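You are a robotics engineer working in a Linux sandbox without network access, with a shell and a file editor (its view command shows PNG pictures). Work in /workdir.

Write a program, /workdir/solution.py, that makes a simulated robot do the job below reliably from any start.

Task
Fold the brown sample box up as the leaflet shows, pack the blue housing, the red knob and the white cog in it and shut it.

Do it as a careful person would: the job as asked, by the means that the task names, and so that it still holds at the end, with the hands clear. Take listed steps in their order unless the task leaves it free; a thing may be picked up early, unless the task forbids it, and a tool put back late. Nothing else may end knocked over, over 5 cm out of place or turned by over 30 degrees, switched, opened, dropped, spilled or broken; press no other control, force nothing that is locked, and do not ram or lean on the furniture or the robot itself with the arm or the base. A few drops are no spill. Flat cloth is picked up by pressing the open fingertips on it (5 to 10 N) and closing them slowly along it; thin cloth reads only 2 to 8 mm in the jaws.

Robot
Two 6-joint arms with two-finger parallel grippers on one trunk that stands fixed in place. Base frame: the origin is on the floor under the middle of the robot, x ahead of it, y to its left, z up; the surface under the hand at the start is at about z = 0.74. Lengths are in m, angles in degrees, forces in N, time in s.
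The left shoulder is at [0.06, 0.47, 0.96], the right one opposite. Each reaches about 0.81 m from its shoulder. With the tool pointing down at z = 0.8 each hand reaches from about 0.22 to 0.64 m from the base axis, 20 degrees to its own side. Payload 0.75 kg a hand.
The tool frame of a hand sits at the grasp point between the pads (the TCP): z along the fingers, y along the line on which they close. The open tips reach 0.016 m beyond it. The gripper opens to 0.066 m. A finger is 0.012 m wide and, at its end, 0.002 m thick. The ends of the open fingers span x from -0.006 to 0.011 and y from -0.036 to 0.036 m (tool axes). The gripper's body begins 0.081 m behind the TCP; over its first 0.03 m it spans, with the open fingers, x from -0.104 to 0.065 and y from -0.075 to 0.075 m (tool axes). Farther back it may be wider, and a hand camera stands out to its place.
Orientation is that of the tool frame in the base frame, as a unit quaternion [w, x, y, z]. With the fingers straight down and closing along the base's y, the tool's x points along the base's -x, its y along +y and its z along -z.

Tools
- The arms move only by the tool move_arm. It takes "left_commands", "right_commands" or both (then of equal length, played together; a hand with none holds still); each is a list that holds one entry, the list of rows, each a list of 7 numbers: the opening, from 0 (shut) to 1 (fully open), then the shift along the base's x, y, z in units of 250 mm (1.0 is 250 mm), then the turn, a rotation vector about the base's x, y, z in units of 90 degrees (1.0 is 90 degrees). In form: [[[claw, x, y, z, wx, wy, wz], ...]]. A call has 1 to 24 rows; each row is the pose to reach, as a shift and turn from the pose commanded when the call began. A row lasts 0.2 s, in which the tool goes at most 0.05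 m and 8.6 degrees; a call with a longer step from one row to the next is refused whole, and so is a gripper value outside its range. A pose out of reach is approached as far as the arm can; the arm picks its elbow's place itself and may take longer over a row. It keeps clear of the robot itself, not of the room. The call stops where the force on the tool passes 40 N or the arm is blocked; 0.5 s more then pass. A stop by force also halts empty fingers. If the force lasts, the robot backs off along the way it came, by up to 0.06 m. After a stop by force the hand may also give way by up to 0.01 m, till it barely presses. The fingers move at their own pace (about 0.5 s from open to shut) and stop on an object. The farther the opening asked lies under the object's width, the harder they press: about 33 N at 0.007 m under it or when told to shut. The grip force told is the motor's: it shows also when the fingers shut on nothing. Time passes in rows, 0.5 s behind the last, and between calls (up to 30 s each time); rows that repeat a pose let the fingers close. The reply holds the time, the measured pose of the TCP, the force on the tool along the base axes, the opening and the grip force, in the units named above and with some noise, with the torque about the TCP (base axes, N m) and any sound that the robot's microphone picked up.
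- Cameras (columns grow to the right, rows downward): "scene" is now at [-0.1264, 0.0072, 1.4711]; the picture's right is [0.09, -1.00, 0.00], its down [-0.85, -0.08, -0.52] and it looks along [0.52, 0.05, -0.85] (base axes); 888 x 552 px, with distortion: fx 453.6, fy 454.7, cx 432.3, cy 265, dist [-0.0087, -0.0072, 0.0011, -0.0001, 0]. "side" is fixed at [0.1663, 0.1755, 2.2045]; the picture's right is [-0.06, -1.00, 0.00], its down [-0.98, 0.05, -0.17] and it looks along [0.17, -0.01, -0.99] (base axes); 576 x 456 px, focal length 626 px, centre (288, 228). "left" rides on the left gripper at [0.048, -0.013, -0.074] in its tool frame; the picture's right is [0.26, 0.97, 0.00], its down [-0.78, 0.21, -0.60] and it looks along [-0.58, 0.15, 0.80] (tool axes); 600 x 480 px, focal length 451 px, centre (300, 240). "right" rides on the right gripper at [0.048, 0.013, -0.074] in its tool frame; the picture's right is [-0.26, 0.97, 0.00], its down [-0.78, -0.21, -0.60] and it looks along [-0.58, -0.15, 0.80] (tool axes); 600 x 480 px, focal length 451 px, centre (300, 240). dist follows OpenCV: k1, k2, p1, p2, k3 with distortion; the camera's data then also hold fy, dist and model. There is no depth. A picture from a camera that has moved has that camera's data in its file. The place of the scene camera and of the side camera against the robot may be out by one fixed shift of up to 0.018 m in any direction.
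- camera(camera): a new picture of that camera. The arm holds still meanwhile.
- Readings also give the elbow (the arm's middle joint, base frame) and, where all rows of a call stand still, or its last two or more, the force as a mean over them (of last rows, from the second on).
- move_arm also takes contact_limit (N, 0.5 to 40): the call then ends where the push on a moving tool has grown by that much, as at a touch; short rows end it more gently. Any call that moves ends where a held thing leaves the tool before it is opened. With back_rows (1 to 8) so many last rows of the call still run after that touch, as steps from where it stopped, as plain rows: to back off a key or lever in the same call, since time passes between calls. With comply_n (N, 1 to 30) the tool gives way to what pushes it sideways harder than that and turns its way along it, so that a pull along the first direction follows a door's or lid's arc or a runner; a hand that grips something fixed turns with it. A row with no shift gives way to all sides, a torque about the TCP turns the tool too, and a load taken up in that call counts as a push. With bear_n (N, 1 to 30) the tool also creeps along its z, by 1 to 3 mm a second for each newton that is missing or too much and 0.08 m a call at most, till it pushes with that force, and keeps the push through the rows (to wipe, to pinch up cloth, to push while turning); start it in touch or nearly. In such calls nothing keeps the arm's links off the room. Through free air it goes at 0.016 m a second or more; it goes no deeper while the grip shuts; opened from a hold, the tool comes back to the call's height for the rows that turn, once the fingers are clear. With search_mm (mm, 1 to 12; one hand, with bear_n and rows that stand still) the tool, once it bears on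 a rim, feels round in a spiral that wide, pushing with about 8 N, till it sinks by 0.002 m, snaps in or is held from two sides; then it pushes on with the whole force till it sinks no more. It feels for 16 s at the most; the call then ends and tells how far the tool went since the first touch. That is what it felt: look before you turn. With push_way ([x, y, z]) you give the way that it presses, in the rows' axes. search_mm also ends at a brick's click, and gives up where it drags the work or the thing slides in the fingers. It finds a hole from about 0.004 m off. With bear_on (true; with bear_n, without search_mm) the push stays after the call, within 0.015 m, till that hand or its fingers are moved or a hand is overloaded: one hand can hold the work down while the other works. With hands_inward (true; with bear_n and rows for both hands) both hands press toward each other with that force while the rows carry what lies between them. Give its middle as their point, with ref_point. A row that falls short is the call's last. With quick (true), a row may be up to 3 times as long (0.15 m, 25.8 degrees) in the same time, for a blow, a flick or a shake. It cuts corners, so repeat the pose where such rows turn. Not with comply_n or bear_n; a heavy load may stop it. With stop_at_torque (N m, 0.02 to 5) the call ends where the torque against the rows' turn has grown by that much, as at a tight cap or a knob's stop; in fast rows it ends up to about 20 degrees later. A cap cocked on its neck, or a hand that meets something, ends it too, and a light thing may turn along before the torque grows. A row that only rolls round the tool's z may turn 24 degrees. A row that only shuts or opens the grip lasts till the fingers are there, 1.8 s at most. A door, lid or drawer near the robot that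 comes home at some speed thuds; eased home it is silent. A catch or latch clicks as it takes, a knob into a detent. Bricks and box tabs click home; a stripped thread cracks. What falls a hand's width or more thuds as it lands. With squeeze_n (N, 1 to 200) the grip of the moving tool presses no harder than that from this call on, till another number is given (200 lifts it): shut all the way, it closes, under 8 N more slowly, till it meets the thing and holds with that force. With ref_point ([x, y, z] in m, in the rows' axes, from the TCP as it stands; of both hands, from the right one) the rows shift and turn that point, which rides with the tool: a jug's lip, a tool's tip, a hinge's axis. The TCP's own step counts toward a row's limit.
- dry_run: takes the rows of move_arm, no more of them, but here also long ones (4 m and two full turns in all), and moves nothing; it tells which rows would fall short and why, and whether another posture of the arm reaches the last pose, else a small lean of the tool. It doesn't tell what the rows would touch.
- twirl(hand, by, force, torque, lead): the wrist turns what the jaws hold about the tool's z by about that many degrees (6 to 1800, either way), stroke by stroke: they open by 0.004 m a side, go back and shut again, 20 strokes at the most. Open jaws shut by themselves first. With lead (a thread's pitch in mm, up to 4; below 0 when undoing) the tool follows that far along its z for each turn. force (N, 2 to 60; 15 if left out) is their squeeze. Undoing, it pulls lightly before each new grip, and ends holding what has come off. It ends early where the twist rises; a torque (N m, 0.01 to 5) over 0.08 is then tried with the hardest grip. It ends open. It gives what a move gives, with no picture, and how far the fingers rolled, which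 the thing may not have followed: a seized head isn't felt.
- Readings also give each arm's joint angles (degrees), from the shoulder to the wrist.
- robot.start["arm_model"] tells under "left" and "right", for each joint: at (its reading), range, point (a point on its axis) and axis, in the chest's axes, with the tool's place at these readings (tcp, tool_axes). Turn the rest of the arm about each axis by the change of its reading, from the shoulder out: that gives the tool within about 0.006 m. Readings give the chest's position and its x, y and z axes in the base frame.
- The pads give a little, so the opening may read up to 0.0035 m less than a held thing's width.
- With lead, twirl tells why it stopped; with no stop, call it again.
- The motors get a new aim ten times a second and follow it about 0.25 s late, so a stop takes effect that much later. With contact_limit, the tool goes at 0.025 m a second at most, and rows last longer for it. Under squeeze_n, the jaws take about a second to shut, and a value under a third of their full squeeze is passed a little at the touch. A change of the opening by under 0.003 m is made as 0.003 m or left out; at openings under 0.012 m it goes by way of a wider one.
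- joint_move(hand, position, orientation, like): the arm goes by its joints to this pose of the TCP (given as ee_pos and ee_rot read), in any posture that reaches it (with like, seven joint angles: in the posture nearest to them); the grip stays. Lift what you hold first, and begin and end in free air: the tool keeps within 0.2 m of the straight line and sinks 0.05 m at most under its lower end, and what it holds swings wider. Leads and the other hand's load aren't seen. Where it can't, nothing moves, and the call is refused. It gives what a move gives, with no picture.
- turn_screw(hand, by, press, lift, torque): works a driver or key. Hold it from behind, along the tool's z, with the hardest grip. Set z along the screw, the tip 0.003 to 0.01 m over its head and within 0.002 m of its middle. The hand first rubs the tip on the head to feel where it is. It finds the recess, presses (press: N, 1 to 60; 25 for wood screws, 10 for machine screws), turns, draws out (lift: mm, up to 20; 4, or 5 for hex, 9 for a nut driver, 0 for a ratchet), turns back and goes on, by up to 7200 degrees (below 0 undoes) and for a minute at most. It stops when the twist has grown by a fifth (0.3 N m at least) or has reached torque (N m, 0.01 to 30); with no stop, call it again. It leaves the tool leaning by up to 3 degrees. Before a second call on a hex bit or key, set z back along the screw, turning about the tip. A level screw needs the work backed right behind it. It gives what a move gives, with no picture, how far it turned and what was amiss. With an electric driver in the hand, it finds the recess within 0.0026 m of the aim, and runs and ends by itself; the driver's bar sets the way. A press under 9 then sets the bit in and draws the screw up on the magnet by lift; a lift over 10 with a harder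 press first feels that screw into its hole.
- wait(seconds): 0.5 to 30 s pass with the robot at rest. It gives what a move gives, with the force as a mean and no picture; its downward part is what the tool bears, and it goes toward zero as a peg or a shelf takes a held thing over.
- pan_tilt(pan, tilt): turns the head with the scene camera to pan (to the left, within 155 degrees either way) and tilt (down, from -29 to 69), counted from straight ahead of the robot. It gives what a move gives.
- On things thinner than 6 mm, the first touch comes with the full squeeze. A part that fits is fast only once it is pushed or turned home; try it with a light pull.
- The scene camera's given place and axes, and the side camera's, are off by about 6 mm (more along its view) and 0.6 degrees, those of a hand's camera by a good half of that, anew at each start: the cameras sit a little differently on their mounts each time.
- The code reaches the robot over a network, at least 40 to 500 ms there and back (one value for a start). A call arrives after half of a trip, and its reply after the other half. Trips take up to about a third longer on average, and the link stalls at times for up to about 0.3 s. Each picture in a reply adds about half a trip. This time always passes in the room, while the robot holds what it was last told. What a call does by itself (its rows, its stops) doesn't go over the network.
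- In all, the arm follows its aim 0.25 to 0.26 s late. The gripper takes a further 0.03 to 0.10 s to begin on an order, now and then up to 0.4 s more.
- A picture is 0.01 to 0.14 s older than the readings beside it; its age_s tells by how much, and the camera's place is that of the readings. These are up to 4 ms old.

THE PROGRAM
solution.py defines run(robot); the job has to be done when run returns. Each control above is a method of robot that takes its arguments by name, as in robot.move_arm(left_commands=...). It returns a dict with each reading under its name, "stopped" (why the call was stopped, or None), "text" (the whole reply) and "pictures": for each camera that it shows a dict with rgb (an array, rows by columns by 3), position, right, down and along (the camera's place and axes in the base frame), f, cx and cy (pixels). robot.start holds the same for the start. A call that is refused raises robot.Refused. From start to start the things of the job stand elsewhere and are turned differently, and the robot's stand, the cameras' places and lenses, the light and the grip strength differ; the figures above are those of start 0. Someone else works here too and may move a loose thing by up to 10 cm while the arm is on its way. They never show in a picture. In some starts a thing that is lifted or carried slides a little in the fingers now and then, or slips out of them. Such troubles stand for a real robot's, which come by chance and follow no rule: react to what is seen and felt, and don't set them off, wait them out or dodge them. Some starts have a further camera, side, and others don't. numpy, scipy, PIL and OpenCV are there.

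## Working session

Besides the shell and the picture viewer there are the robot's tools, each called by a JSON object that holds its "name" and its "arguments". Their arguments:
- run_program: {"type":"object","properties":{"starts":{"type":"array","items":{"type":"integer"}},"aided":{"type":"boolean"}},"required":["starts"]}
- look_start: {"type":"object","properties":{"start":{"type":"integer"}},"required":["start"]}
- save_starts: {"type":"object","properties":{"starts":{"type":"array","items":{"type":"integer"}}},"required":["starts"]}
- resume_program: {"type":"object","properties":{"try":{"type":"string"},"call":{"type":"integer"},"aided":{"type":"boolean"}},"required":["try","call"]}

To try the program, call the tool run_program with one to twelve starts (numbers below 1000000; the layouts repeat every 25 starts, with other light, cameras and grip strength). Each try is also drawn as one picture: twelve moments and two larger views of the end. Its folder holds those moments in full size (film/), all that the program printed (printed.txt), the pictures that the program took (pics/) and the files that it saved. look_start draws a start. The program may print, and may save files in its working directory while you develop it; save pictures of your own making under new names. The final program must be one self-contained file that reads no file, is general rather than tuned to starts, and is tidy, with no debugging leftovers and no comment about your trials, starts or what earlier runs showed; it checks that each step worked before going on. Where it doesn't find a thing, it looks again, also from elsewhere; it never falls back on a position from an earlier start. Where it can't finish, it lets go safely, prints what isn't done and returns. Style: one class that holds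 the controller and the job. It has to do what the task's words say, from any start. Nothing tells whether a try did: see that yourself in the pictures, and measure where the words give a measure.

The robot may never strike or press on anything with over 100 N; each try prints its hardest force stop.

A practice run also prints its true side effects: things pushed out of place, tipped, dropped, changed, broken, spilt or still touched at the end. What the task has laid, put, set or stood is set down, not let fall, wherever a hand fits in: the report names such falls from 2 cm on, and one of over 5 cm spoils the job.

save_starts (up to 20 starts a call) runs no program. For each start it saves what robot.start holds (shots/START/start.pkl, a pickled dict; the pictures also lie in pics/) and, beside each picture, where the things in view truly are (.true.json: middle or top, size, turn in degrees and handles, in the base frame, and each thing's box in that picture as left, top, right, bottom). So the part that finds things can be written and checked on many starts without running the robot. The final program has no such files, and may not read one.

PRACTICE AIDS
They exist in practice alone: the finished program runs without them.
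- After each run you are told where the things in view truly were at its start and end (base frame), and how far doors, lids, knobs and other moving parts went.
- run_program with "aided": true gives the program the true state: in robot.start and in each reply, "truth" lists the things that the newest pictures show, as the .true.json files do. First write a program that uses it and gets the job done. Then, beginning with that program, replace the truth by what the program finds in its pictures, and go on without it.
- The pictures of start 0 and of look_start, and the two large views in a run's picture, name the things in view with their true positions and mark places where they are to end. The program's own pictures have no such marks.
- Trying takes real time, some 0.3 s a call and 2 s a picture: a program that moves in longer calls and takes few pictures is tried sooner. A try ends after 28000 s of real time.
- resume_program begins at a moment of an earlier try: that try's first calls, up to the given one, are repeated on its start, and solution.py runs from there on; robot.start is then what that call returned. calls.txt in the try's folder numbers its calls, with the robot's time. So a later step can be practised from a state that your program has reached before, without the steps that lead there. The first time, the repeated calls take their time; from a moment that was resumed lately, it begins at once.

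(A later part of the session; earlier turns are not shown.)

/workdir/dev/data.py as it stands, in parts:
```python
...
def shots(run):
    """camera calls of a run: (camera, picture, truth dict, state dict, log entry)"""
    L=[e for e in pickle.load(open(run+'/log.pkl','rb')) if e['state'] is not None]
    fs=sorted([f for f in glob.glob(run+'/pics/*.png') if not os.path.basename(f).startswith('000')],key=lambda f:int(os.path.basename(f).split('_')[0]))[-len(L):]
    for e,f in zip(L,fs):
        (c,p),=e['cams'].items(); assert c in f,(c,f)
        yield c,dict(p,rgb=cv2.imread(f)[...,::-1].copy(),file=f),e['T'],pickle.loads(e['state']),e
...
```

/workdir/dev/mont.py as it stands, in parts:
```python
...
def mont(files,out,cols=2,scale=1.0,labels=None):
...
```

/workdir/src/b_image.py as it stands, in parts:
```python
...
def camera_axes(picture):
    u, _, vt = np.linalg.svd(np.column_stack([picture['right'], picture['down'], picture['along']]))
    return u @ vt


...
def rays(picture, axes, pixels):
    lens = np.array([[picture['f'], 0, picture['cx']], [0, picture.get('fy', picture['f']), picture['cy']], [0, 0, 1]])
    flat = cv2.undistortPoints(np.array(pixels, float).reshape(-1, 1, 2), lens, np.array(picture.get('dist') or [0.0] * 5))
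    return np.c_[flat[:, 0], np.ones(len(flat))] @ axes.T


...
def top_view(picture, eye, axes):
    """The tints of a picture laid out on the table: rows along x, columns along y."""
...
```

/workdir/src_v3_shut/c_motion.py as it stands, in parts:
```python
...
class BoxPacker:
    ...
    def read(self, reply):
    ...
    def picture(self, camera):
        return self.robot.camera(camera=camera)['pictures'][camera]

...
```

```bash
cd /workdir && cat src/e_skill.py
```

```text
    # ------------------------------------------------------------ skills

    def angle(self, *names):
        return sum(self.x[slot(name)] for name in names) / RAD

    def approach(self, hand, p, R, opening, height=0.04):
        """Hovers over a pose and corrects arm and box by the hand's camera."""
        self.travel(hand, p + UP * height, R, opening)
        self.settle(hand)
        self.loosen(POSE, [0.002, 0.002, 0.01])
        self.look(hand)

    def holding(self, o):
        point = on_panel(self.x, o.panel, o.u, o.v, 1.5)
        R = aim(self.heading(o.hand, point) + o.turn, o.lean, o.roll)
        return tip_at(point, R), R

    def plan_hold(self, hand, work, spots, limit=np.inf):
        """The best way for a hand to pin the box at one of some spots while the other goes through key poses."""
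        def keys(o):
            o.panel, o.u, o.v, _ = spots[o.spot]
            p, R = self.holding(o)
            return [(p, R, 0, key[3]) for key in work] + [(p + UP * 0.04, R, 0, self.x)]

        return self.choose(keys, lambda o: spots[o.spot][3] + abs(o.turn) / 200 + abs(o.lean - 25) / 100
                           + abs(o.roll) / 400 + 9 * (o.lean * abs(o.roll) > 2400),
                           self.balls(OTHER[hand], work), 0.004, limit, hand=[hand], spot=range(len(spots)),
                           turn=(0, 20, -20, 40, -40, 60, -60), lean=(15, 25, 35, 45), roll=(0, 45, -45, 90, -90))

    def plan(self, keys, dislike, spots, **choices):
        """The best way for one hand to do some work, and for the other to pin the box meanwhile."""
        ways = [self.choose(keys, dislike, hand=[hand], side=[side], **choices) for hand in HANDS for side in (1, -1)]
        best, least = None, np.inf
        for o in sorted(ways, key=lambda o: o.cost):
            hold = o.cost < least - 0.5 and self.plan_hold(OTHER[o.hand], keys(o), spots, least - o.cost)
            if hold:
                best, least = (o, hold), o.cost + hold.cost
        return best

    def spots(self, panel, us, vs, near):
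        """Places to pin a panel at, each with a dislike that grows with its distance from a point of the blank."""
        return [(panel, u, v, np.hypot(u - near[0], v - near[1]) / 125) for u in us for v in vs]

    def hold_down(self, o, force=14):
        """Pins the box to the table with shut fingers."""
        hand = o.hand
        self.park(OTHER[hand])
        self.approach(hand, *self.holding(o), 0)
        p, R = self.holding(o)
        self.go(hand, p + UP * 0.008, R, step=0.02, hold=1)
        self.settle(hand)
        self.arms[hand].at = np.array([0, 0, TIP])
        self.move(hand, [(p,), (None, None, None, -UP * force)], step=0.005, hold=1)
        self.arms[hand].way[:] = 0
        self.go(hand)

    def let_go(self, hand):
        self.move(hand, [(None, None, None, NONE), (self.arms[hand].p + UP * 0.05,)], step=0.02)

    def at_edge(self, o, name, shape, tilt, back=0.0, deep=1.0):
        """The pose and the push with which one open finger bears on a flap's edge or, past upright, on its face."""
        x = bent(self.x, shape)
        c, way, normal, axis = crease(x, name, o.along)
        out = np.cross(UP, axis)
        slope = (np.arctan2(way[2], way @ out) / RAD + 90) % 360 - 90
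        R, down = across(out, axis, o.side, o.lean, tilt), -rot(axis * tilt * RAD) @ UP
        edge = c + way * FLAPS[name].length * MM + normal * CARD / 2
        depth = np.interp(slope - tilt, [36, 58, 72, 90, 150], [0.006, 0.014, 0.02, 0.02, 0.014]) * deep
        if slope <= 90 + tilt:
            point = edge + down * min(depth, (edge[2] - TABLE) / -down[2])
            push = np.cross(axis, down) * -np.interp(slope - tilt, [35, 60, 90], [10, 6, 3])
        else:
            point, push = edge - way * depth, -normal * np.interp(slope, [90, 155], [3, 9])
        if back:
            point = point + out * (back + max((edge - point) @ out, 0))
        return tip_at(point + UP * o.floor, R, o.side * OPEN / 2), R, OPEN, push, x

    def reach_edge(self, name, pose, shapes, force, **choices):
        """Pins the box with one hand and brings a finger of the other to a flap's edge."""
        flap = FLAPS[name]

        def keys(o):
            return [(p, R, w, x) for p, R, w, _, x in (pose(o, shape) for shape in shapes[::-3] + shapes[:1])]

        near = [a or b for a, b in zip(PANELS[name][2], (flap.spots[0],) * 2)]
        o, hold = self.plan(keys, lambda o: abs(abs(o.lean) - 10) / 40 + flap.spots.index(o.along) / 20
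                            + sum(values.index(getattr(o, key)) / 4 for key, values in choices.items()),
                            self.spots(*flap.hold, near), along=flap.spots, floor=[0.0],
                            lean=(0, 8, -8, 15, -15, 25, -25, 35, -35), **choices)
        hand, arm = o.hand, self.arms[o.hand]
        self.hold_down(hold, force)
        self.approach(hand, *pose(o, shapes[0], 0.01)[:3])
        p, R = pose(o, shapes[0], 0.01)[:2]
        self.go(hand, p + UP * 0.007, R, step=0.02, hold=1)
        self.settle(hand)
        arm.at = np.array([0, o.side * OPEN / 2, TIP])
        self.go(hand, p, step=0.005)
        if p[2] - tip_at(NONE, R, o.side * OPEN / 2)[2] < TABLE + 0.002:
            self.go(hand, push=-UP * 6, hold=1)
            o.floor = self.pose(hand)[0][2] - p[2]
        return o

    def prise(self, name, shapes, force):
        """Bends a flat flap off the table: a finger presses so hard on its edge that friction lifts it."""
        def pose(o, shape, back=0.0):
            return self.at_edge(o, name, shape, o.ramp, back, 0)

        o = self.reach_edge(name, pose, shapes, 20, ramp=(-12, -7))
        hand, inward = o.hand, np.cross(crease(self.x, name, 0)[3], UP)
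        self.go(OTHER[hand], push=-UP * 20 - inward * force / 3)
        self.move(hand, [(*pose(o, shapes[0])[:3], inward * 3 - UP * 4), (None, None, None, inward * force - UP * 3)],
                  step=0.004, hold=1)
        self.move(hand, [(*pose(o, shape)[:3], inward * force + UP) for shape in shapes], hold=1)
        self.note('prised')
        self.move(hand, [(None, None, None, NONE), pose(o, shapes[-1], 0.012)[:3]])
        self.withdraw(hand)

    def sweep(self, name, shapes, dwell, strength=1.0, ramps=(-14, -7), tilts=(0,)):
        """Carries a raised flap's edge through some shapes with one finger."""
        def pose(o, shape, back=0.0, force=strength):
            tilt = np.interp(sum(shape.values()), [28, 70], [o.ramp, o.tilt])
            p, R, width, push, x = self.at_edge(o, name, shape, tilt, back)
            return p, R, width, push * force, x

        o = self.reach_edge(name, pose, shapes, 17, ramp=ramps, tilt=tilts)
        self.go(o.hand, *pose(o, shapes[0], force=0)[:4], step=0.004)
        self.move(o.hand, [pose(o, shape)[:4] for shape in shapes], hold=1)
        self.dwell(dwell)
        back = [shape for shape in shapes[::-1] if sum(shape.values()) > 0.45 * sum(shapes[-1].values())]
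        self.move(o.hand, [pose(o, shape, force=0)[:4] for shape in back] + [pose(o, back[-1], 0.012, 0)[:4]])
        self.withdraw(o.hand)

    def withdraw(self, hand):
        self.rise(hand, 0.06)
        self.park(hand)
        self.let_go(OTHER[hand])

    def dwell(self, seconds):
        """Keeps a fold pressed, so that its crease sets."""
        while seconds > 0:
            self.read(self.robot.wait(seconds=float(np.clip(seconds, 0.5, 30))))
            seconds -= 30

    def path(self, names, *stages):
        """Shapes that lead from the present angles of some creases through stages, in small steps."""
        stages, shapes = np.array([[self.angle(name) for name in names], *stages], float), []
        for a, b in zip(stages, stages[1:]):
            shapes += list(np.linspace(a, b, int(np.abs(b - a).sum() / 7) + 2)[bool(shapes):])
        return [dict(zip(names, shape)) for shape in shapes]

    def fold_ear(self, name, goal=154, dwell=6):
        """Takes an ear by its faces and turns it about its crease."""
        side = PANELS[name][0]
        shapes = self.path([name], [goal])

        def pose(o, shape):
            x = bent(self.x, {**shape, side: np.interp(shape[name], [20, 80], [self.angle(side), 94])})
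            c, way, normal, _ = crease(x, name, -106 if 'left' in name else 106)
            slant = np.tan(o.lean * RAD)
            R = frame(-crease(x, side, 0)[1] - way * slant, normal * o.side)
            return c + way * (0.036 - 0.019 * slant) - R[:, 2] * TIP, R, 0.004, x

        def keys(o):
            return [pose(o, shape) for shape in shapes[::-3] + shapes[:1]]

        spots = self.spots('base', (-40, 0, 40), np.array([0, 30, 60, 108]) * -np.sign(PANELS[name][2][1]), (0, 0))
        o, hold = self.plan(keys, lambda o: abs(o.lean) / 40, spots, lean=(0, 10, -10, 20, -20, 30))
        hand = o.hand
        self.hold_down(hold, 15)
        self.approach(hand, *pose(o, shapes[0])[:2], 0.036, 0.06)
        self.go(hand, *pose(o, shapes[0])[:2], step=0.02, hold=1)
        self.settle(hand)
        self.go(hand, opening=0, hold=5, squeeze_n=25)
        self.note('clamped')
        self.move(hand, [pose(o, shape)[:2] for shape in shapes[1:]], hold=1)
        self.dwell(dwell)
        self.move(hand, [pose(o, shape)[:2] for shape in shapes[::-1] if shape[name] > 84])
        self.go(hand, opening=0.024, hold=2)
        self.withdraw(hand)

    def raise_front(self):
        _, top, inner = [self.angle(name) for name in FRONT]
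        shapes = self.path(FRONT, (15, top + 5, inner + 5), (92, top + 7, inner + 7))
        self.sweep('inner wall', shapes, 4, 0.4, (-45, -35), (-45, -35, -25))

    def roll_front(self):
        """With one finger behind the front wall and one on the inner wall, rolls the wall over and clicks it home."""
        wall, top = self.angle('front wall'), self.angle('wall top', 'inner wall')
        stages = between([(wall - 8, top - 5, 40, -58), (80, max(top, 45), 42, -58), (90, max(top, 80), 42, -35),
                          (90, 110, 42, -10), (90, 135, 41, 5), (90, 152, 41, 12)], 3)
        pinches = (90, 162, 41, 8), (90, 172, 40, 2), (90, 180, 39, -3), (90, 180, 41, 3), (90, 180, 43, 8)

        def pose(o, stage):
            wall, top, radius, tilt = stage
            x = bent(self.x, dict(zip(FRONT, (wall, min(top * 0.65, 90), top - min(top * 0.65, 90)))))
            c, way, normal, axis = crease(x, 'inner wall', o.along)
            tip, R = c + way * radius * MM + normal * CARD / 2, across(np.cross(UP, axis), axis, o.side, o.lean, tilt)
            c, way, normal, _ = crease(x, 'front wall', o.along)
            corner, closing = c + way * 0.053 + normal * CARD / 2 - tip, R[:, 1] * o.side
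            width = min(max(corner @ closing, corner @ normal / max(closing @ normal, 0.1)), OPEN)
            return tip_at(tip, R, -o.side * width / 2), R, width, x

        def keys(o):
            return [pose(o, stage) for stage in stages[::3]]

        o, hold = self.plan(keys, lambda o: abs(o.along) / 100 + abs(o.lean) / 30,
                            self.spots('base', (-30, 0, 30), (10, 35, 55), (0, 10)), along=(0, 15, -15),
                            lean=(0, 10, -10, 20, -20))
        hand = o.hand
        self.hold_down(hold)
        p, R, width, _ = pose(o, stages[0])
        self.approach(hand, p - R[:, 2] * 0.03, R, width, 0)
        self.go(hand, *pose(o, stages[0])[:3], step=0.02, hold=1)
        self.settle(hand)
        self.move(hand, [(*pose(o, stage)[:3], -UP * np.interp(stage[1], [80, 130], [0, 3])) for stage in stages],
                  step=0.008, turn=5, hold=1)
        self.note('roll')
        for stage in pinches:
            self.go(hand, *pose(o, stage)[:2], 0, NONE, turn=3, hold=3, squeeze_n=200)
            self.note('pinch')
        self.go(hand, opening=0.03, hold=3)
        self.withdraw(hand)

    def slide_box(self, name, goal):
        """Takes the box by an upright wall and slides it as far towards a pose as one grip allows."""
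        change = np.r_[goal[:2] - self.x[:2], wrap(goal[2] - self.x[2])]

        def pose(o, share):
            x = self.x.copy()
            x[POSE] += change * share
            c, way, _, axis = crease(x, name, o.along)
            R = across(np.cross(UP, axis), axis, o.side, o.lean, self.angle(name) - 90)
            return tip_at(c + way * 0.026, R), R, 0.02, x

        def keys(o):
            return [pose(o, o.share * t) for t in (0, 0.5, 1)]

        o = self.choose(keys, lambda o: abs(o.along) / 150 + abs(o.lean) / 60 + 4 * (1 - o.share), hand=HANDS,
                        along=(0, 40, -40), side=(1, -1), lean=(0, 15, -15, 30, -30, 40, -40), share=(1, 0.7, 0.4))
        hand = o.hand
        self.park(OTHER[hand])
        self.approach(hand, *pose(o, 0)[:2], 0.04, 0.05)
        self.go(hand, *pose(o, 0)[:2], step=0.02, hold=1)
        self.settle(hand)
        self.go(hand, opening=0, hold=5, squeeze_n=15)
        self.move(hand, [pose(o, share)[:2] for share in np.linspace(0, o.share, 9)[1:]], step=0.012, turn=3, hold=1)
        self.x[POSE] += change * o.share
        self.go(hand, opening=0.04, hold=2)
        self.rise(hand, 0.06)
        return hand

    def grip_front(self, hand, work):
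        """Clamps the front wall from the side, clear of the lid's way and of the other hand."""
        def pose(o, back=0.0):
            c, _, normal, axis = crease(self.x, 'front wall', o.along)
            R = across(normal, axis, o.side, o.lean, 0)
            return tip_at(c - normal * 0.0034 + UP * o.height, R) - R[:, 2] * back, R

        def keys(o):
            return ([(*pose(o), 0.01, key[3]) for key in work]
                    + [(*pose(o, back), 0.022, work[-1][3]) for back in (0, 0.03, 0.07)])

        o = self.choose(keys, lambda o: abs(o.along) / 300 + abs(o.lean) / 100 + o.height * 20, self.balls(OTHER[hand], work),
                        hand=[hand], along=(-55, -45, -30, 30, 45, 55), side=(1, -1), height=(0.024, 0.032),
                        lean=(30, -30, 40, -40, 48, -48, 55, -55))
        print(o)
        self.approach(hand, *pose(o, 0.06), 0.04, 0)
        self.go(hand, *pose(o), step=0.02, hold=1)
        self.settle(hand)
        self.go(hand, opening=0, hold=5, squeeze_n=25)

    def back_off(self, hand, opening, distance):
        arm = self.arms[hand]
        self.go(hand, opening=opening, hold=2)
        self.go(hand, arm.p - arm.R[:, 2] * distance, push=NONE, step=0.025)
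        self.park(hand)

    def raise_lid(self, hand):
        """Takes the lid by its flap and bends it up far enough for a finger to get under it."""
        start, flap = np.array([self.angle('back wall'), self.angle('lid')]), self.angle('lid flap')

        def pose(o, t):
            wall, lid = start + ((38, 10) - start) * t
            x = bent(self.x, {'back wall': wall, 'lid': lid, 'lid flap': flap - 6 * t})
            c, way, _, axis = crease(x, 'lid flap', o.along)
            R = across(np.cross(UP, axis), axis, o.side, o.lean, wall + lid + flap - 6 * t - 90)
            return tip_at(c + way * 0.02, R), R, 0.004, x

        o = self.choose(lambda o: [pose(o, t) for t in (0, 0.5, 1)], lambda o: abs(o.along) / 100 + abs(o.lean) / 40,
                        self.balls(OTHER[hand]), hand=[hand], along=(0, 25, -25), side=(1, -1), lean=(0, 15, -15, 30, -30))
        print(o)
        p, R = pose(o, 0)[:2]
        self.approach(hand, p - R[:, 2] * 0.05, R, 0.03, 0)
        self.go(hand, *pose(o, 0)[:2], step=0.02, hold=1)
        self.settle(hand)
        self.go(hand, opening=0, hold=5, squeeze_n=15)
        self.move(hand, [pose(o, t)[:2] for t in np.linspace(0, 1, 11)[1:]], hold=1)
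        self.dwell(5)
        self.move(hand, [pose(o, t)[:2] for t in np.linspace(1, 0.35, 6)[1:]])
        self.x = bent(self.x, {'back wall': 11, 'lid': 0})
        self.back_off(hand, 0.03, 0.05)

    def on_lid(self, o, stage):
        """The pose in which shut fingertips bear on the lid from behind."""
        wall, lid, radius, lean = stage
        x = bent(self.x, {'back wall': wall, 'lid': lid})
        c, way, normal, _ = crease(x, 'lid', 0)
        R = aim(self.x[2] / RAD - 90 + o.turn, lean, o.roll)
        return c + way * radius * MM + normal * 0.004 - R[:, 2] * TIP, R, 0, x

    def swing_lid(self):
        """One hand clamps the front wall while the other pushes the lid up from below and over the box."""
        rising = between([(9, -4, 135, 55), (40, 14, 135, 55), (70, 18, 130, 55), (90, 22, 125, 50), (90, 46, 122, 45)], 3)
        closing = between([rising[-1], (90, 66, 112, 40)], 3)
        o = self.choose(lambda o: [self.on_lid(o, stage) for stage in (rising + closing)[::3]],
                        lambda o: abs(o.turn) / 40 + abs(o.roll) / 200, hand=HANDS, turn=(0, 15, -15, 30, -30),
                        roll=(0, 45, -45, 90, -90))
        hand = o.hand
        self.grip_front(OTHER[hand], [self.on_lid(o, stage) for stage in rising[::3]])
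        self.raise_lid(hand)
        p, R = self.on_lid(o, rising[0])[:2]
        self.approach(hand, p + rot_z(self.x[2]) @ [0, 0.05, 0], R, 0, 0)
        self.go(hand, *self.on_lid(o, rising[0])[:2], step=0.02, hold=1)
        self.move(hand, [self.on_lid(o, stage)[:2] for stage in rising[1:]], step=0.02, hold=1)
        self.note('lid')
        self.x = self.on_lid(o, rising[-1])[3]
        self.back_off(OTHER[hand], 0.022, 0.08)
        self.move(hand, [self.on_lid(o, stage)[:2] for stage in closing[1:]], step=0.012, hold=1)
        self.x = self.on_lid(o, closing[-1])[3]
        return hand

    def tuck_flap(self, hand):
        """Takes the lid over, one finger on it and one on its flap, and tucks that in while the other hand backs the box."""
        backer, ahead, rest, lid = OTHER[hand], self.x[2] / RAD - 90, self.angle('lid flap'), self.angle('lid')

        def straddle(o, lid, flap, radius, width=0.052, lift=0.0):
            x = bent(self.x, {'back wall': 90, 'lid': lid, 'lid flap': flap})
            c, way, normal, axis = crease(x, 'lid flap', 0)
            _, along, top, _ = crease(x, 'lid', 0)
            tip = c + way * radius * MM + normal * CARD / 2
            depth = (c - tip) @ top + CARD / 2
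            R = rot(axis * (np.arcsin(depth / width) + lift * RAD)) @ frame(-top, -along * o.side)
            return tip_at(tip, R, -o.side * width / 2), R, width, x

        def pressing(o, lid):
            x = bent(self.x, {'back wall': 90, 'lid': lid, 'lid flap': 92})
            R = aim(ahead, 3, 90 * -o.side)
            return tip_at(on_panel(x, 'lid', 0, 240, -1.5), R, o.side * OPEN / 2), R, OPEN, x

        def backing(o, back=0.0):
            R = aim(ahead, o.lean, o.roll)
            return on_panel(self.x, 'base', 0, 85 + back, 41) - R @ [0.001, 0, TIP], R, 0, self.x

        o = self.choose(lambda o: [straddle(o, lid, rest, 26, lift=35), straddle(o, 78, 101, 26), pressing(o, 90)],
                        lambda o: 0, hand=[hand], side=(1, -1))
        b = self.choose(lambda b: [backing(b)], lambda b: abs(b.lean - 55) / 40, self.balls(hand, [pressing(o, 90)]),
                        hand=[backer], lean=(45, 55, 65), roll=(90, -90, 0))
        p, R, width, _ = straddle(o, lid, rest, 26, lift=35)
        print(o, b, ball_gap(self.balls(hand, [(p, R, width)]), self.balls(backer)).min(), straddle(o, 78, 101, 26)[1], pressing(o, 90)[1])
        self.approach(hand, p - R[:, 2] * 0.03, R, width, 0)
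        p = straddle(o, lid, rest, 26, lift=35)[0]
        self.go(hand, p + UP * 0.007, R, step=0.015, hold=1)
        self.settle(hand)
        self.go(hand, *straddle(o, lid + 1, rest + 5, 26, lift=30)[:3], step=0.004, hold=1)
        self.rise(backer, 0.03, step=0.01)
        self.travel(backer, *backing(b, 25)[:3])
        self.settle(backer)
        self.go(backer, *backing(b)[:3], step=0.008, hold=1)
        self.note('backed')
        self.go(hand, *straddle(o, lid + 1, rest + 5, 26)[:3], hold=1)
        self.picture('scene')
        for lid, flap, radius in (67, 80, 28), (67, 92, 29), (68, 104, 30), (73, 104, 30), (78, 101, 26):
            p, R, _, x = straddle(o, lid, flap, radius)
            push = -crease(x, 'lid flap', 0)[2] * np.interp(flap, [rest, 104], [0, 6])
            self.go(hand, p, R, None, push, step=0.005, hold=1)
            self.go(backer, push=-push * [1, 1, 0])
            self.note('tuck')
        self.picture('scene')
        self.go(backer, push=NONE)
        self.go(hand, *pressing(o, 79)[:3], -UP * 2, step=0.005, hold=2)
        self.note('eased')
        self.move(hand, [(*pressing(o, 85)[:3], -UP * 5), (*pressing(o, 90)[:3], -UP * 8)], step=0.005, hold=2)
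        self.x = pressing(o, 90)[3]
        self.dwell(5)
        self.let_go(hand)
        self.picture('scene')
        self.note('free')
        self.back_off(backer, 0, 0.04)
        self.park(hand)

    def press_lid(self):
        stages = between([(90, self.angle('lid') - 10, 130, 25), (90, 90, 130, 25)], 4)
        o = self.choose(lambda o: [self.on_lid(o, stage) for stage in stages[::2]], lambda o: abs(o.turn) / 100,
                        hand=HANDS, turn=range(0, 360, 30), roll=[0])
        self.approach(o.hand, *self.on_lid(o, stages[0])[:3], 0.02)
        self.move(o.hand, [self.on_lid(o, stage)[:2] for stage in stages], step=0.008)
        self.go(o.hand, push=-UP * 8, hold=3)
        self.dwell(5)
        self.x = self.on_lid(o, stages[-1])[3]
        self.let_go(o.hand)

    def transfer(self, name, spots):
        """Picks an item up and sets it down on the best of some spots, carrying it as low as can be."""
        item = self.items[name]
        del self.items[name]
        oblong = name == 'housing'

        foot = np.r_[item.centre[:2], TABLE]

        def pose(o, spot=None):
            ahead = self.heading(o.hand, foot if spot is None else spot)
            if spot is None and oblong:
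                ahead += (item.yaw / RAD - ahead + 90) % 180 - 90
            R = aim(ahead + (o.turn if spot is None else o.spin), o.lean)
            return (foot if spot is None else spot) + UP * (ITEMS[name].grip + 0.004) - R[:, 2] * 0.012, R

        def keys(o):
            return [(*pose(o), OPEN, self.x), (*pose(o, spots[o.spot]), ITEMS[name].width + 0.008, self.x)]

        try:
            o = self.choose(keys, lambda o: o.spot / 10 + abs(o.turn) / 200 + abs(o.spin) / 200 + abs(o.lean) / 40, hand=HANDS,
                            spot=range(len(spots)), turn=(0, 180) if oblong else (0, 30, -30, 60, -60, 90, -90),
                            spin=(0, 20, -20, 40, -40, 65, -65, 90, -90), lean=(0, 10, -10, 20, -20, 30, 40))
        finally:
            self.items[name] = item
        hand, arm = o.hand, self.arms[o.hand]
        self.park(OTHER[hand])
        self.travel(hand, pose(o)[0] + UP * 0.06, pose(o)[1], OPEN)
        self.settle(hand)
        self.picture(hand)
        self.go(hand, *pose(o), step=0.02, hold=1)
        self.settle(hand)
        self.go(hand, opening=0, hold=5, squeeze_n=18)
        self.note('gripped')
        del self.items[name]
        (p0, R0), (p1, R1) = pose(o), pose(o, spots[o.spot])
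        ring = np.array([[np.cos(a), np.sin(a), 0, 0] for a in np.arange(10) * np.pi / 5]) * item.radius
        route, heights, swing = [], [], rotvec(R1 @ R0.T)
        for t in np.linspace(0, 1, int(np.linalg.norm(p1 - p0) / 0.015) + 3):
            p, R = p0 + (p1 - p0) * t, rot(swing * t) @ R0
            balls = np.vstack([hand_balls(arm, p, R, arm.width), ring + [*(foot + (spots[o.spot] - foot) * t), 0]])
            route.append((p, R))
            heights.append(next((h for h in np.arange(0.014, 0.2, 0.006)
                                 if self.clearance(balls + [0, 0, h, 0]) > 0.008), 0.2))
        heights = [max(heights[max(0, i - 1):i + 2]) for i in range(len(heights))]
        self.move(hand, [(p + UP * h, R) for (p, R), h in zip(route, heights)], step=0.025, hold=1)
        self.settle(hand)
        self.go(hand, p1, step=0.012, hold=1)
        self.note('set down')
        self.go(hand, opening=min(OPEN, arm.width + 0.01), hold=2)
        item.centre = spots[o.spot] + UP * 0.01
        self.items[name] = item
        self.rise(hand, 0.07, step=0.025)
```

```bash
cd /workdir && cat src/dev.py dev/s1.py dev/t1.py dev/data.py; ls dev runs
```

```text
import pickle, base64, time, traceback
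np.set_printoptions(suppress=True,linewidth=200,precision=2)
SH={'left front ear':'lfe','right front ear':'rfe','left back ear':'lbe','right back ear':'rbe','left side':'ls','right side':'rs','front wall':'fw','wall top':'wt','inner wall':'iw','back wall':'bw','lid':'lid','left lid wing':'lw','right lid wing':'rw','lid flap':'fl'}
class Tap:
    def __init__(s,r,job): s.r,s.job,s.start,s.Refused=r,job,r.start,r.Refused
    def __getattr__(s,n):
        def f(**kw):
            r=getattr(s.r,n)(**kw); s.job.tap(n,r); return r
        return f
class Dev(BoxPacker):
    quiet=()
    def __init__(s,robot,state=None):
        s.T={}; s.calls=0; s.log=[]; s.shown={}; s.tap('start',robot.start); s.calls=0
        if state: s.__dict__.update(pickle.loads(base64.b64decode(state))); s.robot=Tap(robot,s); s.log=[]; s.leaflet=(*s.leaflet,.25)[:3]
        else: BoxPacker.__init__(s,Tap(robot,s))
    def tap(s,n,r):
        s.calls+=1
        if r.get('stopped') and n!='start': print('   STOP',n,r['stopped'][:70])
        for t in r.get('truth') or []: s.T[t['name']]=t
        for l in r.get('text','').split('\n'):
            if any(k in l for k in('click','thud','sound','crack')) and n!='start': print('   SOUND',l[:150])
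        s.log.append({k:v for k,v in r.items() if k!='pictures'}|{'call':s.calls,'cams':{c:{k:v for k,v in p.items() if k!='rgb'} for c,p in r.get('pictures',{}).items()},'T':dict(s.T),
          'state':pickle.dumps({k:v for k,v in s.__dict__.items() if k in('x','spread','arms','items','leaflet')}) if n=='camera' else None})
    def true_x(s):
        x=np.zeros(17); b=s.T.get('brown sample box')
        if b: x[:3]=[*b['centre'][:2],b['yaw']*RAD]
        for n,t in s.T.items():
            if 'now' in t: x[slot(n[17:])]=t['now']*RAD
        return x
    def truth(s,pose=True):
        x=s.true_x(); s.x[ANGLES]=x[ANGLES]
        if pose: s.x[POSE]=x[POSE]
        for n,t in s.T.items():
            if n in('blue housing','red knob','white cog'): k=n.split()[1]; s.items[k]=SimpleNamespace(centre=np.array(t['centre']),yaw=t['yaw']*RAD,radius=ITEMS[k].radius)
    def survey(s):
        for h in HANDS: s.park(h)
        s.picture('scene'); s.truth()
    def note(s,tag=''):
        x=s.true_x(); b=s.T['brown sample box']; out=[]
        for n in NAMES[1:]:
            a=x[slot(n)]/RAD
            if abs(a-s.shown.get(n,0))>1.5: out.append(f'{SH[n]}={a:.0f}'); s.shown[n]=a
        hs=[f"{h[0]}:e{','.join(f'{v:.0f}' for v in (s.pose(h)[0]-a.p)*1e3+.01)} F{','.join(f'{v:.0f}' for v in a.force+.01)} w{a.width*1e3:.0f}" for h,a in s.arms.items() if not a.parked and h not in s.quiet]
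        print(f"[{s.calls}] {tag}",*hs,*out,f"@{x[0]*1e3:.0f},{x[1]*1e3:.0f},{x[2]/RAD:.0f}"+(f" t{b['tilt']}" if b['tilt'] else ''))
    def dwell(s,t):
        s.note('peak'); BoxPacker.dwell(s,t)
    def tell(s,o): return ' '.join(f'{k[:4]}={v:.3g}' if not isinstance(v,str) else v for k,v in o.__dict__.items() if k not in('floor','spot'))
    def choose(s,*a,**k):
        o=BoxPacker.choose(s,*a,**k)
        if len(k['hand'])>1 and (VERBOSE or o.cost>2): print('   ',s.tell(o))
        return o
    def hold_down(s,o,*a):
        if o.cost>2.5: print('    hold',s.tell(o))
        BoxPacker.hold_down(s,o,*a)
    def plan(s,*a,**k):
        t=time.time(); o,h=BoxPacker.plan(s,*a,**k)
        if VERBOSE or o.cost+h.cost>4: print('   ',s.tell(o),'|',s.tell(h),f'{time.time()-t:.0f}s')
        if o.cost+h.cost>14 and not VERBOSE: raise RuntimeError('no way')
        return o,h
    def mark(s,tag):
        s.note('== '+tag); pickle.dump({k:v for k,v in s.__dict__.items() if k not in('robot','log')},open(f'state_{tag}.pkl','wb'))
def run(robot):
    j=Dev(robot,STATE)
    try: script(j)
    except Exception as e: print(repr(e)[:300],[(f.name,f.lineno) for f in traceback.extract_tb(e.__traceback__)][-4:]); j.note('fail')
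    pickle.dump(j.log,open('log.pkl','wb'))
def first(j):
    j.truth(); j.robot.pan_tilt(pan=0,tilt=55); j.survey()
    for h in HANDS: j.calibrate(h); j.park(h)
    j.transfer('cog',[np.array([.5,-.44,TABLE])]); j.survey(); j.transfer('knob',[np.array([.56,-.38,TABLE])]); j.survey()
def gap(j,n):
    c,way,_,_=crease(j.x,n,0); return c[2]+way[2]*FLAPS[n].length*MM-TABLE-.0015
def lift(j,n,F,names=None,to=None):
    for k in (1,1.15,1.3):
        if gap(j,n)>.004: return
        j.prise(n,j.path(names or [n],to or [29]),F*k); j.survey(); j.note('lift')
    if gap(j,n)<.004: raise RuntimeError('no lift')
def fold(j,n,F,goal,dwell,**k): lift(j,n,F); j.sweep(n,j.path([n],[goal]),dwell,**k)
def side(n):
    def f(j):
        fold(j,n,18,153,6); j.survey(); n=='left side' and j.slide_box(n,np.array([.39,-.08,0]))
    return f
def front(j): lift(j,'inner wall',14,FRONT,[10,7,22]); j.raise_front()
def swing(j): j.lidhand=j.swing_lid(); j.picture('scene')
def pack(j):
    for n,uv in(('housing',(0,32)),('knob',(42,-27)),('cog',(-42,-27))): j.transfer(n,[on_panel(j.x,'base',*uv,1.5)]); j.survey()
STEPS=[('first',first),('ls',side('left side')),('rs',side('right side')),('mid',lambda j:j.slide_box('left side',np.array([.365,0,0])))]+[(SH[n],lambda j,n=n:j.fold_ear(n)) for n in('left front ear','right front ear','left back ear','right back ear')]+[
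 ('raised',front),('rolled',lambda j:j.roll_front()),('pack',pack),('lidst',lambda j:j.slide_box('left side',np.array([.39,-.14,0]))),
 ('lw',lambda j:fold(j,'left lid wing',18,155,6)),('rw',lambda j:fold(j,'right lid wing',18,155,6)),('fl',lambda j:fold(j,'lid flap',19,100,4,tilts=(-15,0,-25))),('back',lambda j:j.slide_box('left side',np.array([.38,-.03,0]))),('swung',swing),('tucked',lambda j:j.tuck_flap(OTHER[j.lidhand])),('shut',lambda j:(j.dwell(30),j.survey(),j.dwell(30)))]
def script(j):
    tags=[t for t,_ in STEPS]; a=tags.index(FROM)+1 if FROM else 0
    for t,f in STEPS[a:tags.index(TO)+1]: f(j); t=='swung' or j.survey(); j.mark(t)
exec(open('/workdir/dev/data.py').read())
import time
for r in sorted(glob.glob('runs/062_*'),key=lambda r:int(r.split('start')[1])):
    L=list(shots(r)); c,p,T,S,e=L[0]
    eye,axes=np.array(p['position']),camera_axes(p); t=time.time()
    v=top_view(p,eye,axes); x=np.zeros(35); x[:2]=.5,0
    y=best_pose(v,x,range(0,360,3)); X=true_x(T); lf=find_leaflet(v)
    out=[]
    for n,full in(('housing','blue housing'),('knob','red knob'),('cog','white cog')):
        it=find_item(n,p,eye,axes)
        out.append(f"{n[0]}:"+(f"{(it.centre-T[full]['centre'])[:2].round(3)*1e3} {it.misfit:.2f}"+(f" y{(it.yaw/RAD-T[full]['yaw']+90)%180-90:.0f}" if n=='housing' else '') if it else 'NONE'))
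    print(r[9:],(y-X)[:2].round(3)*1e3,round(wrap(y[2]-X[2])/RAD),'leaf',lf and (lf[0][:2].round(3),round(np.arctan2(-lf[1][1],-lf[1][0])/RAD),round(lf[2],2)),'edge %.3f'%find_table_edge(v),*out,f'{time.time()-t:.1f}s')
import sys,glob,pickle,json,os
sys.path.insert(0,'/workdir/dev')
exec(''.join(open(f).read() for f in sorted(glob.glob('/workdir/src/[a-f]_*.py'))))
from mont import mont
np.set_printoptions(suppress=True,linewidth=200,precision=3)
def shots(run):
    """camera calls of a run: (camera, picture, truth dict, state dict, log entry)"""
    L=[e for e in pickle.load(open(run+'/log.pkl','rb')) if e['state'] is not None]
    fs=sorted([f for f in glob.glob(run+'/pics/*.png') if not os.path.basename(f).startswith('000')],key=lambda f:int(os.path.basename(f).split('_')[0]))[-len(L):]
    for e,f in zip(L,fs):
        (c,p),=e['cams'].items(); assert c in f,(c,f)
        yield c,dict(p,rgb=cv2.imread(f)[...,::-1].copy(),file=f),e['T'],pickle.loads(e['state']),e
def true_x(T):
    x=np.zeros(35); b=T['brown sample box']; x[:3]=[*b['centre'][:2],b['yaw']*RAD]
    for n,t in T.items():
        if 'now' in t: x[slot(n[17:])]=t['now']*RAD
    return x
dev:
base.py
c1.py
data.py
e1.py
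e10.py
e11.py
e12.py
e2.py
e3.py
e4.py
e5.py
e6.py
e7.py
e8.py
e9.py
fake.py
fing.py
fitarm.py
fitk.py
flat.py
geo.py
handov.py
kin.py
kin2.py
last.py
lg.py
mont.py
p1.py
p2.py
plot.py
raw.py
rect.py
s1.py
show.py
st.py
st2.py
t1.py
top.py
vis1.py
x1.py
x2.py

runs:
002_start0
003_start0
004_start4
005_start4
006_start4
007_start4
008_start12
009_start2
009_start4
010_start4
011_start0
011_start1
011_start4
012_start4
013_start4
014_start4
015_start3
016_start4
017_start4
018_start4
019_start4
020_start4
021_start4
022_start4
023_start4
024_start4
025_start4
026_start4
027_start4
028_start4
029_start4
030_start4
031_start4
032_start4
033_start4
034_start4
035_start4
036_start4
037_start4
038_start4
039_start4
040_start4
041_start4
042_start4
043_start4
044_start4
045_start4
046_start4
047_start4
048_start4
049_start4
050_start4
051_start4
052_start4
053_start4
054_start4
055_start4
056_start4
057_start4
058_start4
059_start4
060_start4
061_start4
062_start0
062_start1
062_start10
062_start11
062_start12
062_start2
062_start3
062_start5
062_start6
062_start7
062_start8
062_start9
```

```bash
cd /workdir && python3 - <<'E'
import re
s=open('src/b_image.py').read()
s=s.replace("""    flat = cv2.undistortPoints(np.array(pixels, float).reshape(-1, 1, 2), lens, np.array(picture.get('dist') or [0.0] * 5))
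""","""    dist = np.zeros(5) if picture.get('dist') is None else np.array(picture['dist'], float)
    flat = cv2.undistortPoints(np.array(pixels, float).reshape(-1, 1, 2), lens, dist)
""")
open('src/b_image.py','w').write(s)
E
python3 dev/t1.py; cat dev/mont.py dev/last.py dev/fake.py
```

```text
start0 [ 2. 16.] 0 leaf (array([ 0.634, -0.01 ], dtype=float32), -13, np.float32(0.22)) edge 0.204 h:[ 3. 10.] 0.07 y0 k:[ 3. 17.] 0.10 c:[ 2. 16.] 0.08 0.3s
start1 [-10.   1.] -1 leaf (array([0.63 , 0.045], dtype=float32), -1, np.float32(0.22)) edge 0.234 h:[-9.  1.] 0.05 y-1 k:[-8.  3.] 0.14 c:[-14.   2.] 0.07 0.4s
start2 [-321.  382.] -158 leaf (array([0.672, 0.002], dtype=float32), -9, np.float32(0.22)) edge 0.246 h:[  3. -10.] 0.05 y0 k:[  5. -10.] 0.15 c:[  8. -10.] 0.06 0.4s
start3 [27. -5.] 0 leaf (array([0.62 , 0.099], dtype=float32), 4, np.float32(0.23)) edge 0.204 h:[21. -4.] 0.06 y0 k:[ 22. -11.] 0.06 c:[ 23. -12.] 0.07 0.4s
start5 [ 3. -6.] 0 leaf (array([0.601, 0.178], dtype=float32), 8, np.float32(0.23)) edge 0.204 h:[  1. -10.] 0.10 y6 k:[-1. -6.] 0.07 c:[ 1. -8.] 0.06 0.3s
start6 [4. 6.] 1 leaf (array([0.682, 0.103], dtype=float32), -1, np.float32(0.22)) edge 0.204 h:[3. 4.] 0.03 y-1 k:[3. 6.] 0.06 c:[4. 7.] 0.09 0.3s
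start7 [ 4. 21.] -1 leaf (array([0.61 , 0.284], dtype=float32), -2, np.float32(0.23)) edge 0.204 h:[ 3. 20.] 0.04 y2 k:[ 3. 18.] 0.08 c:[ 5. 18.] 0.06 0.3s
start8 [ 2. -4.] 0 leaf (array([0.583, 0.135], dtype=float32), 2, np.float32(0.22)) edge 0.204 h:[ 4. -5.] 0.04 y2 k:[ 5. -1.] 0.11 c:[ 8. -3.] 0.20 0.2s
start9 [-1.  0.] -2 leaf (array([0.646, 0.102], dtype=float32), 8, np.float32(0.23)) edge 0.204 h:[-6.  3.] 0.07 y-3 k:[-8. -6.] 0.08 c:[-4. -7.] 0.09 0.3s
start10 [17. -2.] 1 leaf (array([0.681, 0.14 ], dtype=float32), -7, np.float32(0.23)) edge 0.258 h:[18.  3.] 0.04 y-1 k:[22. -5.] 0.10 c:[17. -6.] 0.09 0.3s
start11 [ -8. -10.] 0 leaf (array([0.586, 0.113], dtype=float32), 10, np.float32(0.23)) edge 0.204 h:[-11.  -9.] 0.06 y-2 k:[-9. -7.] 0.08 c:[-6. -9.] 0.11 0.3s
start12 [24. 16.] 0 leaf (array([ 0.614, -0.085], dtype=float32), 30, np.float32(0.02)) edge 0.258 h:[19. 14.] 0.07 y0 k:[16.  9.] 0.05 c:[17.  9.] 0.07 0.3s
import sys, cv2, numpy as np
def mont(files,out,cols=2,scale=1.0,labels=None):
    ims=[cv2.imread(f) if isinstance(f,str) else f for f in files]
    ims=[cv2.resize(i,None,fx=scale,fy=scale,interpolation=cv2.INTER_AREA if scale<1 else cv2.INTER_CUBIC) for i in ims]
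    h=max(i.shape[0] for i in ims); w=max(i.shape[1] for i in ims)
    rows=(len(ims)+cols-1)//cols
    M=np.zeros((rows*h,cols*w,3),np.uint8)
    for k,i in enumerate(ims):
        r,c=divmod(k,cols); M[r*h:r*h+i.shape[0],c*w:c*w+i.shape[1]]=i
        lab=labels[k] if labels else (files[k][-40:] if isinstance(files[k],str) else str(k))
        cv2.putText(M,lab,(c*w+4,r*h+14),0,0.45,(0,255,255),1)
    cv2.imwrite(out,M)
if __name__=='__main__':
    mont(sys.argv[4:],sys.argv[1],int(sys.argv[2]),float(sys.argv[3]))
import cv2,glob,sys
sys.path.insert(0,'dev')
from mont import mont
fs=sorted(glob.glob(f'runs/{sys.argv[1]}*/pics/*{sys.argv[4] if len(sys.argv)>4 else ""}.png'),key=lambda f:int(f.split('/')[-1].split('_')[0]))[int(sys.argv[2]):int(sys.argv[3]) or None]
ims=[]
for f in fs:
    i=cv2.imread(f)
    ims.append(cv2.resize(i[130:370,290:590],(600,480),interpolation=cv2.INTER_CUBIC) if 'scene' in f else i)
mont(ims,'v/m.png',min(3,len(ims)),0.8,[f[-14:] for f in fs])
"""kinematic stand-in for the robot: checks that the code runs and shows what the planner picks"""
import sys,pickle,numpy as np,os
from scipy.spatial.transform import Rotation as Ro
exec(open('solution.py').read()); os.chdir('/tmp')
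class Fake:
    class Refused(Exception): pass
    def __init__(s,n):
        s.start=pickle.load(open(f'/workdir/shots/{n}/start.pkl','rb')); s.s=dict(s.start); s.s.pop('pictures'); s.rows=0
        import json; T=json.load(open(f'/workdir/shots/{n}/pics/000_scene.true.json')); s.start['truth']=T if isinstance(T,list) else T['things']
    def move_arm(s,**k):
        for h in HANDS:
            if h+'_commands' in k:
                rows=np.array(k[h+'_commands'][0]); s.rows+=len(rows); d=np.diff(np.vstack([np.zeros(7),rows]),axis=0)
                assert np.linalg.norm(d[:,1:4],axis=1).max()<=.2001 and len(rows)<=24
                r=rows[-1]; s.s[h+'_ee_pos']=list(s.s[h+'_ee_pos']+r[1:4]*.25); q=s.s[h+'_ee_rot']
                q=(Ro.from_rotvec(r[4:]*np.pi/2)*Ro.from_quat([*q[1:],q[0]])).as_quat(); s.s[h+'_ee_rot']=[q[3],*q[:3]]; s.s[h+'_gripper_width']=r[0]*.066
        return dict(s.s,text='',stopped=None)
    def joint_move(s,hand,position,orientation,like): s.s[hand+'_ee_pos']=position; s.s[hand+'_ee_rot']=orientation; return dict(s.s,text='',stopped=None)
    def wait(s,**k): return dict(s.s,text='',stopped=None)
    pan_tilt=wait
    def camera(s,camera): return {'pictures':{camera:s.start['pictures'][camera]}}
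STICTION*=0; DRAG*=0; SAG*=0; STIFFNESS=STIFFNESS*1e6
Dev.look=lambda *a,**k:0; Dev.note=lambda s,t='':t.startswith('==') and print(t,s.robot.r.rows*.2); fit_mount=lambda *a:None
first=[1]; t0=Dev.truth; VERBOSE=True
def truth(s,pose=True):
    if first: first.pop(); t0(s)
Dev.truth=truth
def after(name,f):
    g=getattr(Dev,name,None)
    def w(s,*a,**k):
        print(name,*[x for x in a if isinstance(x,str)]); r=g(s,*a,**k); s.x=bent(s.x,f(*a)); return r
    if g: setattr(Dev,name,w)
after('prise',lambda n,*a:{n:12}); after('sweep',lambda n,sh,*a:{k:max(0,.65*(min(v,147)-12)) for k,v in sh[-1].items()}); after('fold_ear',lambda n,*a:{n:85}); after('slide_box',lambda *a:{}); after('transfer',lambda *a:{})
after('raise_front',lambda:dict(zip(FRONT,(48,10,9)))); after('roll_front',lambda:dict(zip(FRONT,(90,90,90))))
after('fold_wing',lambda n,*a:{n:95}); after('fold_flap',lambda *a:{'lid flap':100}); after('raise_lid',lambda *a:{'back wall':14,'lid':5}); after('shut_lid',lambda *a:{'back wall':90,'lid':90})
run(Fake(int(sys.argv[1])))
```

```bash
cd /workdir && cat > dev/t2.py <<'E'
exec(open('/workdir/dev/data.py').read())
ims=[]
for n in sys.argv[1:]:
    c,p,T,S,e=next(shots(f'runs/062_start{n}'))
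    eye,axes=np.array(p['position']),camera_axes(p); v=top_view(p,eye,axes)
    ims.append(cv2.resize(p['rgb'][...,::-1],(760,472))[36:436])
    m=np.dstack([np.clip(v.light/v.dark*60,0,255),(v.light>1.7*v.dark)*200,(v.card+1)*127]).astype(np.uint8)[::-1,::-1]
    ims.append(m.copy())
mont(ims,'v/m.png',2,0.9,[str(i) for i in range(len(ims))])
E
python3 dev/t2.py 2 12
```

```text
(no output)
```

View /workdir/v/m.png

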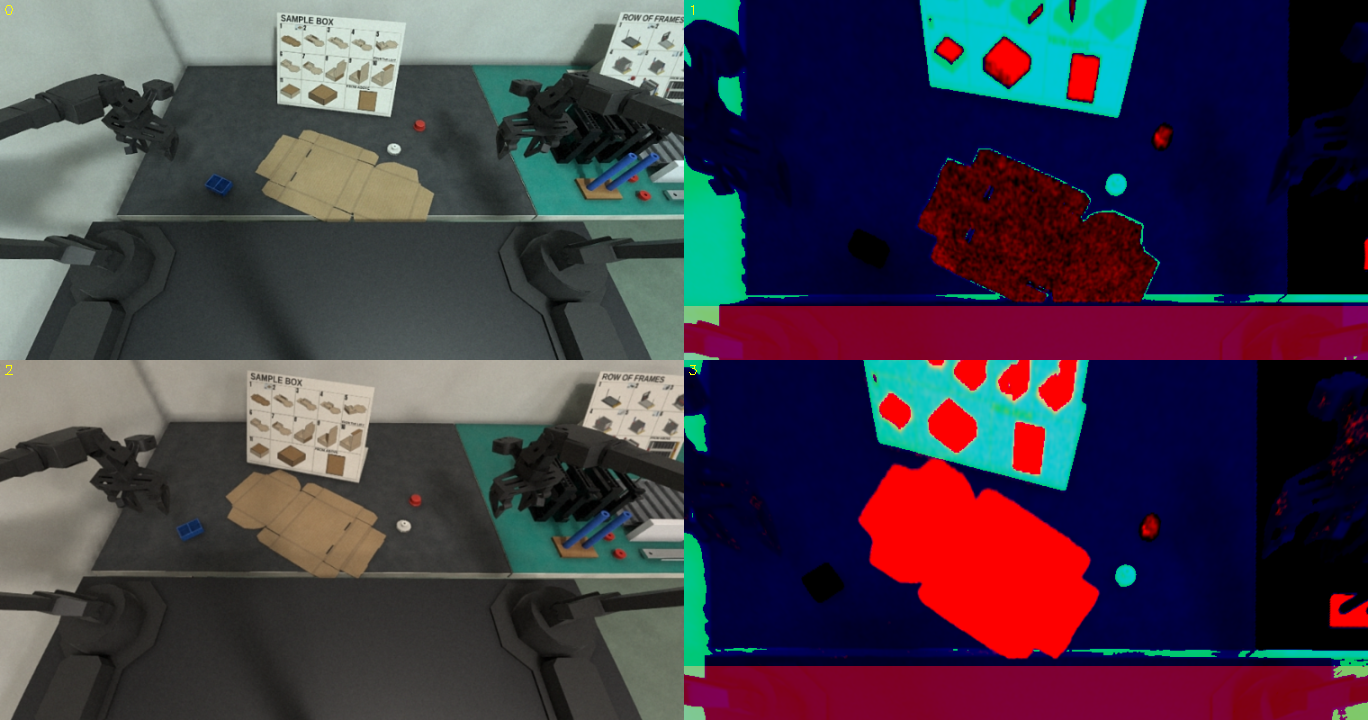

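```bash
cd /workdir && cat > dev/t3.py <<'E'
exec(open('/workdir/dev/data.py').read())
for r in sorted(glob.glob('runs/062_*'),key=lambda r:int(r.split('start')[1])):
    out=[]; seen={}
    for c,p,T,S,e in shots(r):
        rgb=cv2.blur(p['rgb'].astype(np.float32),(5,5))[::3,::3].reshape(-1,3); s=rgb.sum(1); lo,hi=np.percentile(s,[2,15]); m=rgb[(s>=lo)&(s<=hi)].mean(0)
        b=rgb*m.mean()/m; br=(b[:,0]-b[:,2]-abs(b[:,0]+b[:,2]-2*b[:,1]))/(b.sum(1)+40); k=br>0.05
        seen[c]=seen.get(c,0)+1
        if seen[c]<3 and not(c=='scene' and seen[c]>1): out.append(f"{c[0]} {m[0]/m[1]:.2f},{m[2]/m[1]:.2f} m{m[1]:.0f} c{np.median(br[k]) if k.sum()>200 else 0:.2f}")
    print(r[9:].ljust(8),' | '.join(out))
E
python3 dev/t3.py
```

```text
start0   s 0.99,0.95 m40 c0.12 | l 1.08,0.88 m33 c0.06 | r 1.08,0.88 m35 c0.06 | l 0.98,1.04 m48 c0.00 | r 1.04,0.94 m46 c0.08
start1   s 0.97,0.98 m31 c0.13 | l 1.03,0.89 m25 c0.08 | r 0.95,0.95 m38 c0.09 | l 0.93,1.08 m36 c0.15 | r 0.95,0.97 m37 c0.10
start2   s 0.88,0.98 m41 c0.14 | l 1.09,0.80 m26 c0.06 | r 1.04,0.88 m42 c0.07 | l 0.96,1.00 m40 c0.10 | r 1.00,0.92 m37 c0.00
start3   s 0.99,0.97 m24 c0.13 | l 1.06,0.94 m30 c0.08 | r 1.11,0.89 m32 c0.07 | l 0.94,1.15 m39 c0.00 | r 1.09,0.93 m36 c0.07
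start5   s 1.05,0.86 m34 c0.12 | l 1.08,0.82 m27 c0.08 | r 1.03,0.86 m37 c0.08 | l 0.96,1.01 m35 c0.00 | r 1.00,0.91 m52 c0.09
start6   s 0.97,0.98 m29 c0.13 | l 1.02,0.91 m32 c0.08 | r 0.99,0.94 m31 c0.10 | l 0.93,1.07 m42 c0.00 | r 1.00,0.96 m25 c0.14
start7   s 0.99,0.96 m30 c0.13 | l 1.08,0.87 m28 c0.07 | r 1.05,0.88 m37 c0.08 | l 0.99,1.02 m41 c0.13 | r 1.04,0.92 m42 c0.08
start8   s 0.95,0.98 m44 c0.12 | l 1.00,0.94 m36 c0.09 | r 0.96,0.96 m45 c0.09 | l 0.91,1.11 m42 c0.06 | r 0.95,1.00 m50 c0.09
start9   s 0.98,0.95 m35 c0.13 | l 1.05,0.89 m29 c0.08 | r 1.02,0.92 m35 c0.08 | l 0.96,1.04 m40 c0.00 | r 0.99,0.97 m47 c0.05
start10  s 0.93,1.07 m24 c0.14 | l 1.01,0.99 m31 c0.08 | r 1.02,0.98 m33 c0.08 | l 0.91,1.15 m39 c0.15 | r 0.97,1.01 m22 c0.00
start11  s 0.96,0.95 m29 c0.13 | l 1.02,0.84 m24 c0.08 | r 1.08,0.87 m32 c0.07 | l 0.93,1.03 m40 c0.00 | r 1.06,0.89 m23 c0.00
start12  s 1.03,0.94 m34 c0.12 | l 1.09,0.88 m29 c0.07 | r 1.14,0.83 m26 c0.06 | l 0.97,1.08 m34 c0.14 | r 1.09,0.90 m28 c0.00
```

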